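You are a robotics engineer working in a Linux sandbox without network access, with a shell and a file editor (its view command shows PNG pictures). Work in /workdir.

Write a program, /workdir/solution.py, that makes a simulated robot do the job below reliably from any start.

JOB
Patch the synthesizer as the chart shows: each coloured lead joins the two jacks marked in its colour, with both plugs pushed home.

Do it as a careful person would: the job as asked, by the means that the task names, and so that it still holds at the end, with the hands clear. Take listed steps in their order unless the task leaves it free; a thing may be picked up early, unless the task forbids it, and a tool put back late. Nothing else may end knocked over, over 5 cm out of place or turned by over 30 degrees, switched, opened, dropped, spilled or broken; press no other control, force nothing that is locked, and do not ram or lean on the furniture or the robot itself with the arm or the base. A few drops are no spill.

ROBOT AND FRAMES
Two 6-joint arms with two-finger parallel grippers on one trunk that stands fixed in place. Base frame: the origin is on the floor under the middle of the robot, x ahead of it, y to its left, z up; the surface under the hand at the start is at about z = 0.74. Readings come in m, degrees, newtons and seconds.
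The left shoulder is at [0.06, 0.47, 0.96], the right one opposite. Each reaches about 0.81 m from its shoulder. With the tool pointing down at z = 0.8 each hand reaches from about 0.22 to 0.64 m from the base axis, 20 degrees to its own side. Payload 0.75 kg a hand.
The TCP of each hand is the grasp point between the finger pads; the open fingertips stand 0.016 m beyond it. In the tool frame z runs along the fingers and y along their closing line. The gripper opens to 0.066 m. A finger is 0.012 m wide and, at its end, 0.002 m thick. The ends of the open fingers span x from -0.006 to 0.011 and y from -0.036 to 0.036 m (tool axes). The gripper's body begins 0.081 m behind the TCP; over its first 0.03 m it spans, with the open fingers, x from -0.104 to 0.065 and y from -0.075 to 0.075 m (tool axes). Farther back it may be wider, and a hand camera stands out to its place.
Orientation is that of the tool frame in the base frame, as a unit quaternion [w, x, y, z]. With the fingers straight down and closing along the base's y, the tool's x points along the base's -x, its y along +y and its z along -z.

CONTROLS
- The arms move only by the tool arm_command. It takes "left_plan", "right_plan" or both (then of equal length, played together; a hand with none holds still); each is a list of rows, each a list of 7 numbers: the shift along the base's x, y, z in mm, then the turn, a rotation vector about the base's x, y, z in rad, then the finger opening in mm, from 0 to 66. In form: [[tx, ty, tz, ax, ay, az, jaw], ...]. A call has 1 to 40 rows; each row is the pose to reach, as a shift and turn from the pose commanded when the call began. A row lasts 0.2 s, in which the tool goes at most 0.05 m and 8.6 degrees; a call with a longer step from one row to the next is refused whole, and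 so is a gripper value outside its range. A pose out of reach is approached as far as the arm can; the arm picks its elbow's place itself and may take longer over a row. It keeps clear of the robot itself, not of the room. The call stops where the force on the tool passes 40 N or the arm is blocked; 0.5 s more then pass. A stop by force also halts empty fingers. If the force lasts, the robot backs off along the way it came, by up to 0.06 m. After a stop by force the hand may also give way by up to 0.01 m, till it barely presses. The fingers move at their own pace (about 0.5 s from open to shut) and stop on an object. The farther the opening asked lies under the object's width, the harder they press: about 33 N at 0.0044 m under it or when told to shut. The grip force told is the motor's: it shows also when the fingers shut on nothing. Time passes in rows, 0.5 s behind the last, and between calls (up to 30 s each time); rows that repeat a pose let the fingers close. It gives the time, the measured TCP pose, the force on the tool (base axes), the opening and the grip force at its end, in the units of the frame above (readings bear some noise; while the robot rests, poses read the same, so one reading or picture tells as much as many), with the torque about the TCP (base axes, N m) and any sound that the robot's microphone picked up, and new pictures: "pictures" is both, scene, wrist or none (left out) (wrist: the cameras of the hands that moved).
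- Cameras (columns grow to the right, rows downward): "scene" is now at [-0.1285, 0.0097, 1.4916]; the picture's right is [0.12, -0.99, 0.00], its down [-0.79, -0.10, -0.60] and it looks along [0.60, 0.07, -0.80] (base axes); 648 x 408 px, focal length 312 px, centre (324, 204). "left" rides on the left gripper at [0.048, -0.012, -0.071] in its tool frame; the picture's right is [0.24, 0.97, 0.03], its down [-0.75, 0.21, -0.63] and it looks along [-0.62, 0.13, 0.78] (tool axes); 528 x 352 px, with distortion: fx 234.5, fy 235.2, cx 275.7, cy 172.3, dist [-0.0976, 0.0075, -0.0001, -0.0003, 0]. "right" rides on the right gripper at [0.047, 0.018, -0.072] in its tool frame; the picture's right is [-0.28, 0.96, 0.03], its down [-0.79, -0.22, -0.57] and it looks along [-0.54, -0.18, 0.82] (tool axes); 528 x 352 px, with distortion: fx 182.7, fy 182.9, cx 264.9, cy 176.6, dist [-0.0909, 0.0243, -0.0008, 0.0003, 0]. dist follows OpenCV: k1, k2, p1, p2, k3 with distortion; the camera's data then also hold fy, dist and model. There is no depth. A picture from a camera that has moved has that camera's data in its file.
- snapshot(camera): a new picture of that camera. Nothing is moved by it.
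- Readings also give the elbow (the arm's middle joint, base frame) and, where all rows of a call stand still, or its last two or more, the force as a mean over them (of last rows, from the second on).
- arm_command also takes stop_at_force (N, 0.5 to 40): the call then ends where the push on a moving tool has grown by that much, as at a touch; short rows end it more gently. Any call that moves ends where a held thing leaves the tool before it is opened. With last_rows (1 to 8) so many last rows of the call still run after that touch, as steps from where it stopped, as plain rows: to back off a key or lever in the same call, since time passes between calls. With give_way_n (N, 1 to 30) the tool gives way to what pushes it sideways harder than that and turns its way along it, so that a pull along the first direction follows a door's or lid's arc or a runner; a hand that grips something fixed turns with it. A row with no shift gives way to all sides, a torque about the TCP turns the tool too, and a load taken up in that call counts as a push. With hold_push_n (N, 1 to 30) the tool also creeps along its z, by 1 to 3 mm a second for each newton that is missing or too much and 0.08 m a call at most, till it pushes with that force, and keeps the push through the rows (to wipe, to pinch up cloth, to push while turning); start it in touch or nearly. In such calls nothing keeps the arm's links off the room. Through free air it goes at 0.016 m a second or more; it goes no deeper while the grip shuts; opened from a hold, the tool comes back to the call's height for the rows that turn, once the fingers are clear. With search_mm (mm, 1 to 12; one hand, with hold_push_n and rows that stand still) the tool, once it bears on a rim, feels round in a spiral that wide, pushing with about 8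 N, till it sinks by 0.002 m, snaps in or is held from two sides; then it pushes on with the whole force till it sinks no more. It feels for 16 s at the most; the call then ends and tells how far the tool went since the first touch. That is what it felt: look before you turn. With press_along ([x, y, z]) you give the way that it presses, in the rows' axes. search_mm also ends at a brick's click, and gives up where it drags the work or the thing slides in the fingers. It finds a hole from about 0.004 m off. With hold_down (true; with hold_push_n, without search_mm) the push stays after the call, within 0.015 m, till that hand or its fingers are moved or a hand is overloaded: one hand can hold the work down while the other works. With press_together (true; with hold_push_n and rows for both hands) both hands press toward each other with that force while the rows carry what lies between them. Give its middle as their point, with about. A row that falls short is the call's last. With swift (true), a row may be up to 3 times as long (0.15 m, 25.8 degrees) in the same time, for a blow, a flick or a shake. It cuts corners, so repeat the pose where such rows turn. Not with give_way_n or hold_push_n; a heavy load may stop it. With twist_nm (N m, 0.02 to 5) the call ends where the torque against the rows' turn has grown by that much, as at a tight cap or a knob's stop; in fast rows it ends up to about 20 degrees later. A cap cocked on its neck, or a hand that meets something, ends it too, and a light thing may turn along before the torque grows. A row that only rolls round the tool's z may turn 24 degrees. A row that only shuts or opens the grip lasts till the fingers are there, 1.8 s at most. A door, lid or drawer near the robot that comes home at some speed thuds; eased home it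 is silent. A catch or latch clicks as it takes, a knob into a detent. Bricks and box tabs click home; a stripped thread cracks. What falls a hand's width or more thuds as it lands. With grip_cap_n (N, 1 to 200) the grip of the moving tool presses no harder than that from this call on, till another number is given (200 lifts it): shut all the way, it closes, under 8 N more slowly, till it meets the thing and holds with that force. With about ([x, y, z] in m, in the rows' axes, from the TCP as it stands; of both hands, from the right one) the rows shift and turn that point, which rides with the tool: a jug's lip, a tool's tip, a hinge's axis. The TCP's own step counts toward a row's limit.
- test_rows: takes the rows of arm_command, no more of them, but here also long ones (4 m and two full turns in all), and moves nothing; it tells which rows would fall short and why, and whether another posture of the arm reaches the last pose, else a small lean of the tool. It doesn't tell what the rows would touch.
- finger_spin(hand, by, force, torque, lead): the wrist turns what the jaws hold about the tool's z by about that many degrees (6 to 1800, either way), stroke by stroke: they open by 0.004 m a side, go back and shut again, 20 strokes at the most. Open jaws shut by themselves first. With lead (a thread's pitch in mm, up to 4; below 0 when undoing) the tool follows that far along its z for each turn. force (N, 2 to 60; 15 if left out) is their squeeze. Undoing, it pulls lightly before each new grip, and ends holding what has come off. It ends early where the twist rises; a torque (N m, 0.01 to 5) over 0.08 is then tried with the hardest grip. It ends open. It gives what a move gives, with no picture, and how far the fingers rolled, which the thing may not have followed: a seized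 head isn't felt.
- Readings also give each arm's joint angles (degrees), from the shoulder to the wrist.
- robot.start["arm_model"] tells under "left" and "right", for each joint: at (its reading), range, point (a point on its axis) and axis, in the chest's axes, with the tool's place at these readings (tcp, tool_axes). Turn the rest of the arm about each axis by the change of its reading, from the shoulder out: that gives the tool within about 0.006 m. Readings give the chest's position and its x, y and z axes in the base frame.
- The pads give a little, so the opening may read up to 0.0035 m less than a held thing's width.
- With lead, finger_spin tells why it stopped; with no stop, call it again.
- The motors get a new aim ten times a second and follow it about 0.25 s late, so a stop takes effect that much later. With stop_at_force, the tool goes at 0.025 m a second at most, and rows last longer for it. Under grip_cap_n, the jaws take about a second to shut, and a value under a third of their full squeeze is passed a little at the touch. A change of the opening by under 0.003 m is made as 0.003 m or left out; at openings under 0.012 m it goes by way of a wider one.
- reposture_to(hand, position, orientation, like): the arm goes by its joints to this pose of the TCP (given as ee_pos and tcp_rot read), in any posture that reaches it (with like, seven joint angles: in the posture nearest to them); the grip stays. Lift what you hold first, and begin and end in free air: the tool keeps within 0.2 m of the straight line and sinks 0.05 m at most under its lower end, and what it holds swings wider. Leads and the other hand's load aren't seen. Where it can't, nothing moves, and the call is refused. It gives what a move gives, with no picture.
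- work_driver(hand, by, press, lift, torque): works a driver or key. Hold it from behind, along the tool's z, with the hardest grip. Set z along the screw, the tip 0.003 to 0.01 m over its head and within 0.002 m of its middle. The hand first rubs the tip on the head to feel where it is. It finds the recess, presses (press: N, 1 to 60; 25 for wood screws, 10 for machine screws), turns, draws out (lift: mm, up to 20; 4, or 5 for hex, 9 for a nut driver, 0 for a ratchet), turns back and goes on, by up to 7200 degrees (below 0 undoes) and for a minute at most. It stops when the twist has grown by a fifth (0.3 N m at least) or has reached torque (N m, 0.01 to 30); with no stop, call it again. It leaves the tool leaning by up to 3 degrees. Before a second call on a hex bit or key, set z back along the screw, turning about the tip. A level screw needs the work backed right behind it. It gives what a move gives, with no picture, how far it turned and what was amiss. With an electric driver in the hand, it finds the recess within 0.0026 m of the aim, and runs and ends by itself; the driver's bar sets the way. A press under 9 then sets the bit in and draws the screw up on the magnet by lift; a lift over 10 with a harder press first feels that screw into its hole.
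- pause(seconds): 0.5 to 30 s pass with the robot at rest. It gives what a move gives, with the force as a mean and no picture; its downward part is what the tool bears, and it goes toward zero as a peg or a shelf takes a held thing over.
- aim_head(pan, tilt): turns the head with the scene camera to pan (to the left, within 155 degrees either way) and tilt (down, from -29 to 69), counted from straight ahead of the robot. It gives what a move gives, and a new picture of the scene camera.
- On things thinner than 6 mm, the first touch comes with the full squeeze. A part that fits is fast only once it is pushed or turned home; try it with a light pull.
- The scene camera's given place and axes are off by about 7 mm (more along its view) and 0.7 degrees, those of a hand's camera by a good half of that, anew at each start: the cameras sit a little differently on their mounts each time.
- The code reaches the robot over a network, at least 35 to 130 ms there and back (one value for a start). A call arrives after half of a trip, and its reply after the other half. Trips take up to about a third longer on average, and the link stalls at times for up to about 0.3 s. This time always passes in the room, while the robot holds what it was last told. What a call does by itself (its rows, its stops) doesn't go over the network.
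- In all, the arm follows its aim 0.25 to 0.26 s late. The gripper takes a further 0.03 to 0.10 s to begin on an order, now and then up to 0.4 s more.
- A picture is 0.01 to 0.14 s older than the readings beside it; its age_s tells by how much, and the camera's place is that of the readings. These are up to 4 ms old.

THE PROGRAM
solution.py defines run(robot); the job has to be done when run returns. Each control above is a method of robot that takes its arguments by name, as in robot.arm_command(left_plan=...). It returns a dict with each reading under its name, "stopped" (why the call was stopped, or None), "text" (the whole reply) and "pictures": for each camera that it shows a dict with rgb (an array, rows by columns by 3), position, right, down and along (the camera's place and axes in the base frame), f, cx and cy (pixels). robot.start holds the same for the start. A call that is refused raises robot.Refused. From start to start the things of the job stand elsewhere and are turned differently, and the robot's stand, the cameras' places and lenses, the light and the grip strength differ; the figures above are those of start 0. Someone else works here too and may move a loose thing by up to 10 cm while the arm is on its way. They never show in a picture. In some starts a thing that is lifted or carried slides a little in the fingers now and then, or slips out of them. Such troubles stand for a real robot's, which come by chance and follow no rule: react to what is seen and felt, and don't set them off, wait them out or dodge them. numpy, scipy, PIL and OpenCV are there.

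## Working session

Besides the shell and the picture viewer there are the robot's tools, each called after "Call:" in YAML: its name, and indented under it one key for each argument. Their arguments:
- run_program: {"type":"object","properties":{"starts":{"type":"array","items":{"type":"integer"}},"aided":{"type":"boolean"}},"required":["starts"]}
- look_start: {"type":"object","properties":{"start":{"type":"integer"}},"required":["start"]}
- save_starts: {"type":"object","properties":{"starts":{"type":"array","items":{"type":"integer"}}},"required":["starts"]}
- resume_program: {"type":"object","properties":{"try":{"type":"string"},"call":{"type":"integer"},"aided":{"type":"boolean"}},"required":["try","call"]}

Start 0 reads:
time: 0.0
left_ee_pos: [0.3156, 0.1602, 1.0869]
left_tcp_rot: [-0.006, 0.002, 1.0, 0.008]
left_force: [0.4, -0.7, 1.0]
left_moment: [0.05, 0.0, -0.02]
left_opening: 0.0659
left_grip_force: 0.2
left_joint angles: [50.5, 9.5, 0.0, 72.7, 0.0, 98.9, 50.2]
left_elbow: [0.1291, 0.386, 1.246]
right_ee_pos: [0.3355, -0.1071, 0.9707]
right_tcp_rot: [-0.007, -0.003, 1.0, -0.01]
right_force: [0.7, -0.1, -0.2]
right_moment: [0.05, 0.0, -0.01]
right_opening: 0.0659
right_grip_force: 0.2
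right_joint angles: [52.8, 21.2, 0.0, 77.9, 0.0, 82.2, 52.4]
right_elbow: [0.159, -0.3391, 1.218]
chest position: [0.0002, -0.0001, 0.9599]
chest axes: [[1.0, 0.0, 0.0], [0.0, 1.0, 0.0], [0.0, 0.0, 1.0]]
head pan, tilt: [7.0, 53.0]
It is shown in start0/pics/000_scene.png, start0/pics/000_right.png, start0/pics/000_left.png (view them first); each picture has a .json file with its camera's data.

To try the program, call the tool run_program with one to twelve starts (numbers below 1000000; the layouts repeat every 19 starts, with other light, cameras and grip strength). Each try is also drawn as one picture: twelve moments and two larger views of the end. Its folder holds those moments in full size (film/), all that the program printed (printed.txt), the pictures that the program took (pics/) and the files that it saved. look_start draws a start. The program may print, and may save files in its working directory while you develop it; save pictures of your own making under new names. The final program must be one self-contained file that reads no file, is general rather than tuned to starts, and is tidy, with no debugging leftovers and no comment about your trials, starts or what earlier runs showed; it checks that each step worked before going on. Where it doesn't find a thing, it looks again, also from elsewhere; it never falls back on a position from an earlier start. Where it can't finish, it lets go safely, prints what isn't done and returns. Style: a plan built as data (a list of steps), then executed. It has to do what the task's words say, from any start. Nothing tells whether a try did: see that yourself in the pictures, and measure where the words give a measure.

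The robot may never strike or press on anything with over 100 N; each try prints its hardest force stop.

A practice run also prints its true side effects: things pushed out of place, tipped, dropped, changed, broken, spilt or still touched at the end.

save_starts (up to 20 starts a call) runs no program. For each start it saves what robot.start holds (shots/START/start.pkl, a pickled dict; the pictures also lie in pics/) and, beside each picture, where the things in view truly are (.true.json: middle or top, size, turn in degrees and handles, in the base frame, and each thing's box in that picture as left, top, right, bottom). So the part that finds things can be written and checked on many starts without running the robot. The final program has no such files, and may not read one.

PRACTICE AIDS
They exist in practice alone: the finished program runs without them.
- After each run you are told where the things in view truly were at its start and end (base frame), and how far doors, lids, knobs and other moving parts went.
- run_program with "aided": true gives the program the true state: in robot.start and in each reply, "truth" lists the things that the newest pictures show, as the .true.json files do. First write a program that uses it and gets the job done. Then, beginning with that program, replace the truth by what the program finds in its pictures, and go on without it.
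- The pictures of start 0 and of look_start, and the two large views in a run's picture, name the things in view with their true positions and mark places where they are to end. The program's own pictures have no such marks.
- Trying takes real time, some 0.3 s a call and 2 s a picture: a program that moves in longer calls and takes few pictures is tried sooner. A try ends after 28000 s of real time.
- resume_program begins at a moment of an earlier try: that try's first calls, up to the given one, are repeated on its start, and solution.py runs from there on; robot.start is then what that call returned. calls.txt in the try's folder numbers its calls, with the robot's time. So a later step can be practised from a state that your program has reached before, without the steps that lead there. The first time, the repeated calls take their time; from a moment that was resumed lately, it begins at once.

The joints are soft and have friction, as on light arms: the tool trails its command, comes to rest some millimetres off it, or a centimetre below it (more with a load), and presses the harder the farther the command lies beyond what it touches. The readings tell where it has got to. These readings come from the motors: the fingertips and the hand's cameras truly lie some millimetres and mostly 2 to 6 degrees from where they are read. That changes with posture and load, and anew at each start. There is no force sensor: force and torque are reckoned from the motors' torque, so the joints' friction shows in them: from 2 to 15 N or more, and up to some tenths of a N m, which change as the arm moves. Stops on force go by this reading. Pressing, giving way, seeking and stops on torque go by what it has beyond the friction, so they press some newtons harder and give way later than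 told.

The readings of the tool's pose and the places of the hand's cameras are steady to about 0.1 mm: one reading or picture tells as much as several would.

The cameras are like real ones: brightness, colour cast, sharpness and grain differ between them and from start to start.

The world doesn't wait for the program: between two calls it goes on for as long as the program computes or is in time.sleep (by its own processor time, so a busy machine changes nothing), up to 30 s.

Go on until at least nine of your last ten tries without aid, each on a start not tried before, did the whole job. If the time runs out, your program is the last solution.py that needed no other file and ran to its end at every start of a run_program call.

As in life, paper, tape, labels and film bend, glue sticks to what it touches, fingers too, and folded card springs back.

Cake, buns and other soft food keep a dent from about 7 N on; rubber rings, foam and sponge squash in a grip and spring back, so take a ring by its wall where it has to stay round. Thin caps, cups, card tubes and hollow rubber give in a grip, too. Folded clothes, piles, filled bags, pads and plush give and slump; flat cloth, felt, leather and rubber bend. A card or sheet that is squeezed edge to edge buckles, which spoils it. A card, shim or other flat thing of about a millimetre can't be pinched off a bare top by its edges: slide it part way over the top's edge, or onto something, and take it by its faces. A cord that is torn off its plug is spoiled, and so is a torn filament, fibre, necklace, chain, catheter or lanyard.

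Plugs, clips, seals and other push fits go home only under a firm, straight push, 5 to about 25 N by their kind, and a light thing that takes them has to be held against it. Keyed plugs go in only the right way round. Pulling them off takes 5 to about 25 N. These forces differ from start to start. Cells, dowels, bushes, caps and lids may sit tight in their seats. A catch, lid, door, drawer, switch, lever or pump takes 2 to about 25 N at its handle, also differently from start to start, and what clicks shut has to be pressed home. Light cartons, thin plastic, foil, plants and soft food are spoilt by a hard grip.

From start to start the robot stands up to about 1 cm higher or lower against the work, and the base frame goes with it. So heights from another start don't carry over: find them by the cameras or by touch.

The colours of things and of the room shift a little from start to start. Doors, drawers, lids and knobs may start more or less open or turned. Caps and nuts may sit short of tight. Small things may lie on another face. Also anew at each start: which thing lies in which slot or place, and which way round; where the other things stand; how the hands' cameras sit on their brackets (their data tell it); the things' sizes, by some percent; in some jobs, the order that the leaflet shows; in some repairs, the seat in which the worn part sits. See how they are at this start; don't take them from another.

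```bash
cd /workdir && ls -laR . | head -50 && cat start0/pics/*.json; nproc; free -g; python3 -V; pip list 2>/dev/null
```

```text
.:
total 16
drwxr-xr-x  4 agent agent 4096 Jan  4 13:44 .
drwxr-xr-x 22 root  root  4096 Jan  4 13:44 ..
drwxr-xr-x  2 agent agent 4096 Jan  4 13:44 pics
drwxr-xr-x  3 agent agent 4096 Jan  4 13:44 start0

./pics:
total 8
drwxr-xr-x 2 agent agent 4096 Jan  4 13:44 .
drwxr-xr-x 4 agent agent 4096 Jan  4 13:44 ..

./start0:
total 12
drwxr-xr-x 3 agent agent 4096 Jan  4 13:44 .
drwxr-xr-x 4 agent agent 4096 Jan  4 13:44 ..
drwxr-xr-x 2 agent agent 4096 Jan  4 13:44 pics

./start0/pics:
total 928
drwxr-xr-x 2 agent agent   4096 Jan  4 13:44 .
drwxr-xr-x 3 agent agent   4096 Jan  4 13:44 ..
-rw-r--r-- 1 agent agent    278 Jan  1  1970 000_left.json
-rw-r--r-- 1 agent agent 320524 Jan  1  1970 000_left.png
-rw-r--r-- 1 agent agent    280 Jan  1  1970 000_right.json
-rw-r--r-- 1 agent agent 246101 Jan  1  1970 000_right.png
-rw-r--r-- 1 agent agent    197 Jan  1  1970 000_scene.json
-rw-r--r-- 1 agent agent 356345 Jan  1  1970 000_scene.png
{"position": [0.2676, 0.1486, 1.1593], "right": [-0.2363, 0.9716, -0.0149], "down": [0.759, 0.1941, 0.6215], "along": [0.6068, 0.1355, -0.7833], "f": 234.5, "cx": 275.7, "cy": 172.3, "fy": 235.2, "dist": [-0.0976, 0.0075, -0.0001, -0.0003, 0], "model": "radial", "age_s": 0.044}{"position": [0.2896, -0.0875, 1.0422], "right": [0.2774, 0.9594, -0.0506], "down": [0.8031, -0.2026, 0.5603], "along": [0.5274, -0.1961, -0.8268], "f": 182.7, "cx": 264.9, "cy": 176.6, "fy": 182.9, "dist": [-0.0909, 0.0243, -0.0008, 0.0003, 0], "model": "radial", "age_s": 0.041}{"position": [-0.1285, 0.0097, 1.4916], "right": [0.122, -0.9925, 0.0], "down": [-0.7926, -0.0974, -0.602], "along": [0.5975, 0.0735, -0.7985], "f": 311.6, "cx":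 324.0, "cy": 204.0, "age_s": 0.047}2
               total        used        free      shared  buff/cache   available
Mem:               3           0           3           0           0           3
Swap:              0           0           0
Python 3.13.15
```

View /workdir/start0/pics/000_scene.png

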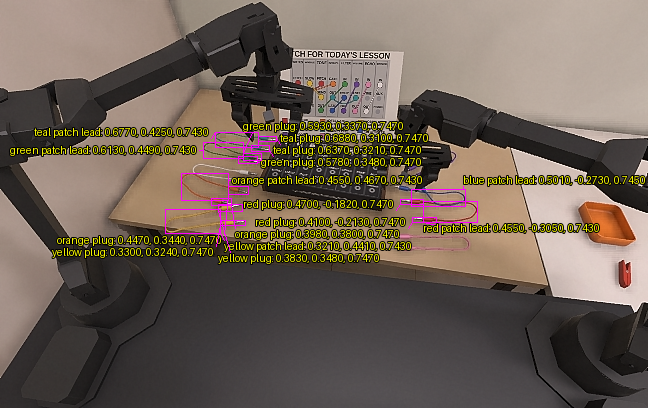

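View /workdir/start0/pics/000_right.png

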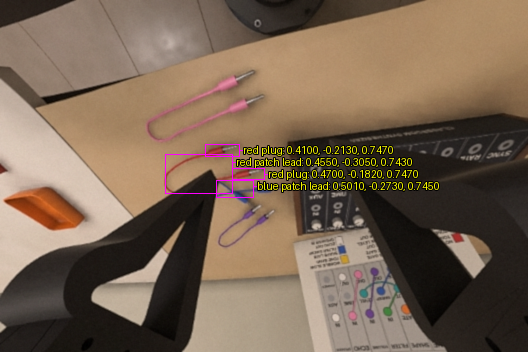

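View /workdir/start0/pics/000_left.png

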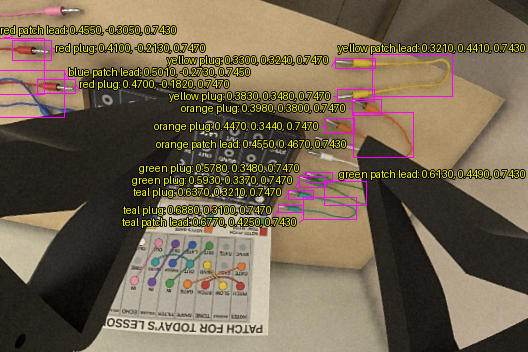

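Call:
save_starts:
  starts: [0,1,2,3,4,5,6,7,8,9,10,11,12,13,14,15,16,17,18]

```text
shots/0: start.pkl, pics/000_scene.true.json, pics/000_right.true.json, pics/000_left.true.json
shots/1: start.pkl, pics/000_scene.true.json, pics/000_right.true.json, pics/000_left.true.json
shots/2: start.pkl, pics/000_scene.true.json, pics/000_right.true.json, pics/000_left.true.json
shots/3: start.pkl, pics/000_scene.true.json, pics/000_right.true.json, pics/000_left.true.json
shots/4: start.pkl, pics/000_scene.true.json, pics/000_right.true.json, pics/000_left.true.json
shots/5: start.pkl, pics/000_scene.true.json, pics/000_right.true.json, pics/000_left.true.json
shots/6: start.pkl, pics/000_scene.true.json, pics/000_right.true.json, pics/000_left.true.json
shots/7: start.pkl, pics/000_scene.true.json, pics/000_right.true.json, pics/000_left.true.json
shots/8: start.pkl, pics/000_scene.true.json, pics/000_right.true.json, pics/000_left.true.json
shots/9: start.pkl, pics/000_scene.true.json, pics/000_right.true.json, pics/000_left.true.json
shots/10: start.pkl, pics/000_scene.true.json, pics/000_right.true.json, pics/000_left.true.json
shots/11: start.pkl, pics/000_scene.true.json, pics/000_right.true.json, pics/000_left.true.json
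shots/12: start.pkl, pics/000_scene.true.json, pics/000_right.true.json, pics/000_left.true.json
shots/13: start.pkl, pics/000_scene.true.json, pics/000_right.true.json, pics/000_left.true.json
shots/14: start.pkl, pics/000_scene.true.json, pics/000_right.true.json, pics/000_left.true.json
shots/15: start.pkl, pics/000_scene.true.json, pics/000_right.true.json, pics/000_left.true.json
shots/16: start.pkl, pics/000_scene.true.json, pics/000_right.true.json, pics/000_left.true.json
shots/17: start.pkl, pics/000_scene.true.json, pics/000_right.true.json, pics/000_left.true.json
shots/18: start.pkl, pics/000_scene.true.json, pics/000_right.true.json, pics/000_left.true.json
```

Call:
look_start:
  start: 1

```text
time: 0.0
left_ee_pos: [0.2703, 0.1054, 1.0603]
left_tcp_rot: [-0.005, 0.002, 1.0, 0.01]
left_force: [0.3, 0.4, -0.2]
left_moment: [0.0, 0.04, -0.02]
left_opening: 0.066
left_grip_force: 0.0
left_joint angles: [60.0, 13.1, 0.0, 72.8, 0.0, 95.4, 59.8]
left_elbow: [0.1231, 0.3611, 1.2389]
right_ee_pos: [0.3387, -0.0964, 1.0227]
right_tcp_rot: [-0.007, -0.003, 1.0, -0.009]
right_force: [0.5, -2.1, -0.6]
right_moment: [0.0, 0.04, 0.04]
right_opening: 0.066
right_grip_force: 0.1
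right_joint angles: [53.3, 22.8, 0.0, 65.5, 0.1, 93.0, 52.9]
right_elbow: [0.1621, -0.3332, 1.213]
chest position: [-0.0001, 0.0, 0.96]
chest axes: [[1.0, -0.0003, 0.0], [0.0003, 1.0, 0.0], [0.0, 0.0, 1.0]]
head pan, tilt: [11.1, 56.4]
pictures: runs/002_start1/pics/000_scene.png, runs/002_start1/pics/000_right.png, runs/002_start1/pics/000_left.png
```

```bash
cd /workdir && ls -R shots/0; cat shots/0/pics/000_scene.true.json; echo; echo; cat shots/0/pics/000_right.true.json; echo; python3 -c "
import pickle
d=pickle.load(open('shots/0/start.pkl','rb'))
for k,v in d.items():
    if k!='pictures': print(k,':',v)
for k,v in d['pictures'].items():
    print(k,{a:(b if a!='rgb' else b.shape) for a,b in v.items()})
import cv2, scipy, numpy; print(cv2.__version__, scipy.__version__, numpy.__version__)
"; python3 -c "import matplotlib" ; python3 -c "import torch"; python3 -c "import sklearn"; python3 -c "import numba"; which gcc g++ cc
```

```text
shots/0:
pics
start.pkl

shots/0/pics:
000_left.json
000_left.png
000_left.true.json
000_right.json
000_right.png
000_right.true.json
000_scene.json
000_scene.png
000_scene.true.json
{"time_s": 0.0, "things": [{"name": "red patch lead", "centre": [0.455, -0.305, 0.743], "corners": [[0.454, -0.366, 0.742], [0.484, -0.364, 0.742], [0.472, -0.213, 0.747], [0.411, -0.244, 0.747]], "top_z": 0.747, "box": [423, 201, 477, 222]}, {"name": "red plug", "centre": [0.41, -0.213, 0.747], "size": [0.014, 0.014, 0.067], "yaw": 5.0, "tilt": 90, "foot_top_z": [0.74, 0.754], "box": [412, 217, 436, 222]}, {"name": "red plug", "centre": [0.47, -0.182, 0.747], "size": [0.014, 0.014, 0.067], "yaw": 179.0, "tilt": 90, "foot_top_z": [0.74, 0.754], "box": [400, 199, 423, 204]}, {"name": "orange patch lead", "centre": [0.455, 0.467, 0.743], "corners": [[0.454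, 0.374, 0.747], [0.496, 0.522, 0.742], [0.465, 0.532, 0.742], [0.403, 0.41, 0.747]], "top_z": 0.747, "box": [181, 173, 228, 200]}, {"name": "orange plug", "centre": [0.398, 0.38, 0.747], "size": [0.014, 0.014, 0.067], "yaw": -9.0, "tilt": 90, "foot_top_z": [0.739, 0.754], "box": [211, 198, 231, 205]}, {"name": "orange plug", "centre": [0.447, 0.344, 0.747], "size": [0.014, 0.014, 0.067], "yaw": 147.0, "tilt": 90, "foot_top_z": [0.74, 0.754], "box": [228, 186, 248, 194]}, {"name": "yellow patch lead", "centre": [0.321, 0.441, 0.743], "corners": [[0.324, 0.355, 0.747], [0.371, 0.377, 0.747], [0.314, 0.509, 0.743], [0.283, 0.497, 0.741]], "top_z": 0.747, "box": [165, 209, 220, 233]}, {"name": "yellow plug", "centre": [0.33, 0.324, 0.747], "size": [0.014, 0.014, 0.067], "yaw": -169.0, "tilt": 90, "foot_top_z": [0.739, 0.754], "box": [220, 220, 245, 225]}, {"name": "yellow plug", "centre": [0.383, 0.348, 0.747], "size": [0.014, 0.014, 0.067], "yaw": -158.0, "tilt": 90, "foot_top_z": [0.739, 0.755], "box": [218, 204, 242, 211]}, {"name": "green patch lead", "centre": [0.613, 0.449, 0.743], "corners": [[0.6, 0.367, 0.747], [0.645, 0.506, 0.742], [0.615, 0.513, 0.742], [0.584, 0.379, 0.747]], "top_z": 0.747, "box": [203, 142, 243, 158]}, {"name": "green plug", "centre": [0.578, 0.348, 0.747], "size": [0.014, 0.014, 0.067], "yaw": 162.0, "tilt": 90, "foot_top_z": [0.74, 0.754], "box": [238, 156, 257, 163]}, {"name": "green plug", "centre": [0.593, 0.337, 0.747], "size": [0.014, 0.014, 0.067], "yaw": 15.0, "tilt": 90, "foot_top_z": [0.74, 0.754], "box": [243, 153, 261, 160]}, {"name": "teal patch lead", "centre": [0.677, 0.425, 0.743], "corners": [[0.69, 0.341, 0.747], [0.701, 0.486, 0.742], [0.674, 0.49, 0.742], [0.642, 0.352, 0.747]], "top_z": 0.747, "box": [215, 132, 258, 147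]}, {"name": "teal plug", "centre": [0.637, 0.321, 0.747], "size": [0.014, 0.014, 0.067], "yaw": 75.0, "tilt": 90, "foot_top_z": [0.74, 0.754], "box": [251, 145, 269, 151]}, {"name": "teal plug", "centre": [0.688, 0.31, 0.747], "size": [0.014, 0.014, 0.067], "yaw": 171.0, "tilt": 90, "foot_top_z": [0.74, 0.754], "box": [258, 136, 276, 141]}, {"name": "blue patch lead", "centre": [0.501, -0.273, 0.745], "corners": [[0.492, -0.337, 0.746], [0.524, -0.334, 0.742], [0.516, -0.181, 0.747], [0.516, -0.181, 0.747]], "top_z": 0.748, "box": [411, 189, 465, 206]}]}

{"time_s": 0.0, "things": [{"name": "red patch lead", "centre": [0.455, -0.305, 0.743], "corners": [[0.454, -0.366, 0.742], [0.484, -0.364, 0.742], [0.472, -0.213, 0.747], [0.411, -0.244, 0.747]], "top_z": 0.747, "box": [165, 154, 232, 193]}, {"name": "red plug", "centre": [0.41, -0.213, 0.747], "size": [0.014, 0.014, 0.067], "yaw": 5.0, "tilt": 90, "foot_top_z": [0.74, 0.754], "box": [205, 144, 239, 156]}, {"name": "red plug", "centre": [0.47, -0.182, 0.747], "size": [0.014, 0.014, 0.067], "yaw": 179.0, "tilt": 90, "foot_top_z": [0.74, 0.754], "box": [232, 168, 264, 179]}, {"name": "orange patch lead", "centre": [0.455, 0.467, 0.743], "corners": [[0.454, 0.374, 0.747], [0.496, 0.522, 0.742], [0.465, 0.532, 0.742], [0.403, 0.41, 0.747]], "top_z": 0.747}, {"name": "orange plug", "centre": [0.398, 0.38, 0.747], "size": [0.014, 0.014, 0.067], "yaw": -9.0, "tilt": 90, "foot_top_z": [0.739, 0.754]}, {"name": "orange plug", "centre": [0.447, 0.344, 0.747], "size": [0.014, 0.014, 0.067], "yaw": 147.0, "tilt": 90, "foot_top_z": [0.74, 0.754]}, {"name": "yellow patch lead", "centre": [0.321, 0.441, 0.743], "corners": [[0.324, 0.355, 0.747], [0.371, 0.377, 0.747], [0.314, 0.509, 0.743], [0.283, 0.497, 0.741]], "top_z": 0.747}, {"name":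 "yellow plug", "centre": [0.33, 0.324, 0.747], "size": [0.014, 0.014, 0.067], "yaw": -169.0, "tilt": 90, "foot_top_z": [0.739, 0.754]}, {"name": "yellow plug", "centre": [0.383, 0.348, 0.747], "size": [0.014, 0.014, 0.067], "yaw": -158.0, "tilt": 90, "foot_top_z": [0.739, 0.755]}, {"name": "green patch lead", "centre": [0.613, 0.449, 0.743], "corners": [[0.6, 0.367, 0.747], [0.645, 0.506, 0.742], [0.615, 0.513, 0.742], [0.584, 0.379, 0.747]], "top_z": 0.747}, {"name": "green plug", "centre": [0.578, 0.348, 0.747], "size": [0.014, 0.014, 0.067], "yaw": 162.0, "tilt": 90, "foot_top_z": [0.74, 0.754]}, {"name": "green plug", "centre": [0.593, 0.337, 0.747], "size": [0.014, 0.014, 0.067], "yaw": 15.0, "tilt": 90, "foot_top_z": [0.74, 0.754]}, {"name": "teal patch lead", "centre": [0.677, 0.425, 0.743], "corners": [[0.69, 0.341, 0.747], [0.701, 0.486, 0.742], [0.674, 0.49, 0.742], [0.642, 0.352, 0.747]], "top_z": 0.747}, {"name": "teal plug", "centre": [0.637, 0.321, 0.747], "size": [0.014, 0.014, 0.067], "yaw": 75.0, "tilt": 90, "foot_top_z": [0.74, 0.754]}, {"name": "teal plug", "centre": [0.688, 0.31, 0.747], "size": [0.014, 0.014, 0.067], "yaw": 171.0, "tilt": 90, "foot_top_z": [0.74, 0.754]}, {"name": "blue patch lead", "centre": [0.501, -0.273, 0.745], "corners": [[0.492, -0.337, 0.746], [0.524, -0.334, 0.742], [0.516, -0.181, 0.747], [0.516, -0.181, 0.747]], "top_z": 0.748, "box": [216, 180, 253, 197]}]}
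stopped : None
text : time: 0.0
left_ee_pos: [0.3156, 0.1602, 1.0869]
left_tcp_rot: [-0.006, 0.002, 1.0, 0.008]
left_force: [0.4, -0.7, 1.0]
left_moment: [0.05, 0.0, -0.02]
left_opening: 0.0659
left_grip_force: 0.2
left_joint angles: [50.5, 9.5, 0.0, 72.7, 0.0, 98.9, 50.2]
left_elbow: [0.1291, 0.386, 1.246]
right_ee_pos: [0.3355, -0.1071, 0.9707]
right_tcp_rot: [-0.007, -0.003, 1.0, -0.01]
right_force: [0.7, -0.1, -0.2]
right_moment: [0.05, 0.0, -0.01]
right_opening: 0.0659
right_grip_force: 0.2
right_joint angles: [52.8, 21.2, 0.0, 77.9, 0.0, 82.2, 52.4]
right_elbow: [0.159, -0.3391, 1.218]
chest position: [0.0002, -0.0001, 0.9599]
chest axes: [[1.0, 0.0, 0.0], [0.0, 1.0, 0.0], [0.0, 0.0, 1.0]]
head pan, tilt: [7.0, 53.0]
time : 0.0
left_ee_pos : [0.3156, 0.1602, 1.0869]
left_tcp_rot : [-0.006, 0.002, 1.0, 0.008]
left_force : [0.4, -0.7, 1.0]
left_moment : [0.05, 0.0, -0.02]
left_opening : 0.0659
left_grip_force : 0.2
left_joint angles : [50.5, 9.5, 0.0, 72.7, 0.0, 98.9, 50.2]
left_elbow : [0.1291, 0.386, 1.246]
right_ee_pos : [0.3355, -0.1071, 0.9707]
right_tcp_rot : [-0.007, -0.003, 1.0, -0.01]
right_force : [0.7, -0.1, -0.2]
right_moment : [0.05, 0.0, -0.01]
right_opening : 0.0659
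right_grip_force : 0.2
right_joint angles : [52.8, 21.2, 0.0, 77.9, 0.0, 82.2, 52.4]
right_elbow : [0.159, -0.3391, 1.218]
chest position : [0.0002, -0.0001, 0.9599]
chest axes : [[1.0, 0.0, 0.0], [0.0, 1.0, 0.0], [0.0, 0.0, 1.0]]
head pan, tilt : [7.0, 53.0]
arm_model : {'left': {'at': [50.47, 9.5, 0.0, 72.74, 0.02, 98.92, 50.25], 'range': [[-175.0, 175.0], [-104.0, 70.0], [0.0, 0.0], [2.0, 178.0], [-175.0, 175.0], [-105.0, 126.0], [-175.0, 175.0]], 'point': [[0.06, 0.47, -0.048], [0.06, 0.47, 0.0], [0.06, 0.47, 0.0], [0.1289, 0.3865, 0.286], [0.2551, 0.2336, 0.313], [0.3181, 0.1572, 0.3265], [0.3167, 0.1588, 0.2218]], 'axis': [[0.0, 0.0, -1.0], [0.7713, 0.6365, 0.0], [0.0, 0.0, 0.0], [0.7713, 0.6365, 0.0], [-0.6307, 0.7642, -0.1349], [0.7713, 0.6365, -0.0004], [0.0133, -0.0155, 0.9998]], 'slides': [False, False, False, False, False, False, False], 'tcp': [0.3155, 0.1603, 0.1268], 'tool_axes': [[-0.9999, 0.003, 0.0125], [0.0032, 0.9999, 0.0154], [-0.0125, 0.0155, -0.9998]]}, 'right': {'at': [52.77, 21.22, 0.0, 77.93, 0.01, 82.22, 52.4], 'range': [[-175.0, 175.0], [-104.0, 70.0], [0.0, 0.0], [2.0, 178.0], [-175.0, 175.0], [-105.0, 126.0], [-175.0, 175.0]], 'point': [[0.06, -0.47, -0.0481], [0.06, -0.47, 0.0], [0.06, -0.47, 0.0], [0.1593, -0.3393, 0.2581], [0.2788, -0.1821, 0.2263], [0.3385, -0.1035, 0.2104], [0.337, -0.1055, 0.1057]], 'axis': [[0.0, 0.0, 1.0], [-0.7962, 0.6051, 0.0], [0.0, 0.0, 0.0], [-0.7962, 0.6051, 0.0], [0.5974, 0.786, -0.1591], [-0.7962, 0.6051, 0.0001], [-0.0146, -0.019, -0.9997]], 'slides': [False, False, False, False, False, False, False], 'tcp': [0.3357, -0.1073, 0.0107], 'tool_axes': [[-0.9999, -0.0054, 0.014], [-0.0056, 0.9998, -0.0189], [-0.0139, -0.019, -0.9997]]}}
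scene {'position': array([-0.1285,  0.0097,  1.4916]), 'right': array([ 0.122 , -0.9925,  0.    ]), 'down': array([-0.7926, -0.0974, -0.602 ]), 'along': array([ 0.5975,  0.0735, -0.7985]), 'f': 311.6, 'cx': 324.0, 'cy': 204.0, 'age_s': 0.047, 'rgb': (408, 648, 3)}
right {'position': array([ 0.2896, -0.0875,  1.0422]), 'right': array([ 0.2774,  0.9594, -0.0506]), 'down': array([ 0.8031, -0.2026,  0.5603]), 'along': array([ 0.5274, -0.1961, -0.8268]), 'f': 182.7, 'cx': 264.9, 'cy': 176.6, 'fy': 182.9, 'dist': array([-0.0909,  0.0243, -0.0008,  0.0003,  0.    ]), 'model': 'radial', 'age_s': 0.041, 'rgb': (352, 528, 3)}
left {'position': array([0.2676, 0.1486, 1.1593]), 'right': array([-0.2363,  0.9716, -0.0149]), 'down': array([0.759 , 0.1941, 0.6215]), 'along': array([ 0.6068,  0.1355, -0.7833]), 'f': 234.5, 'cx': 275.7, 'cy': 172.3, 'fy': 235.2, 'dist': array([-0.0976,  0.0075, -0.0001, -0.0003,  0.    ]), 'model': 'radial', 'age_s': 0.044, 'rgb': (352, 528, 3)}
4.12.0 1.16.1 2.3.5Traceback (most recent call last):
  File "<string>", line 1, in <module>
    import matplotlib
ModuleNotFoundError: No module named 'matplotlib'
Traceback (most recent call last):
  File "<string>", line 1, in <module>
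    import torch
ModuleNotFoundError: No module named 'torch'
Traceback (most recent call last):
  File "<string>", line 1, in <module>
    import sklearn
ModuleNotFoundError: No module named 'sklearn'
Traceback (most recent call last):
  File "<string>", line 1, in <module>
    import numba
ModuleNotFoundError: No module named 'numba'
which: no gcc in (/usr/local/sbin:/usr/local/bin:/usr/sbin:/usr/bin:/sbin:/bin)
which: no g++ in (/usr/local/sbin:/usr/local/bin:/usr/sbin:/usr/bin:/sbin:/bin)
which: no cc in (/usr/local/sbin:/usr/local/bin:/usr/sbin:/usr/bin:/sbin:/bin)
```

View /workdir/runs/002_start1/pics/000_scene.png

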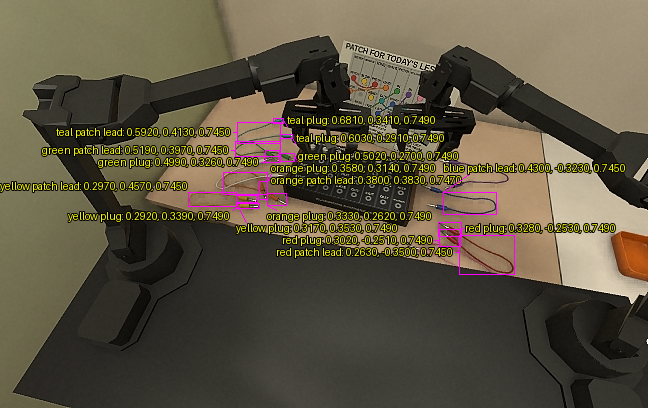

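```bash
cd /workdir && mkdir -p v && cat > crop.py <<'E'
import sys,cv2
a=sys.argv
im=cv2.imread(a[1]); x0,y0,x1,y1=map(int,a[2:6]); s=float(a[6])
cv2.imwrite(a[7] if len(a)>7 else 'v/c.png',cv2.resize(im[y0:y1,x0:x1],None,fx=s,fy=s,interpolation=cv2.INTER_CUBIC))
E
python3 crop.py shots/0/pics/000_scene.png 140 30 520 280 4 v/a.png
python3 - <<'E'
import cv2,numpy as np
ims=[cv2.imread(f'/workdir/shots/{i}/pics/000_scene.png') for i in range(19)]
for k in range(2):
    cv2.imwrite(f'/workdir/v/m{k}.png',np.vstack([np.hstack(ims[1+k*9+r*3:1+k*9+r*3+3]) for r in range(3)]))
E
```

```text
(no output)
```

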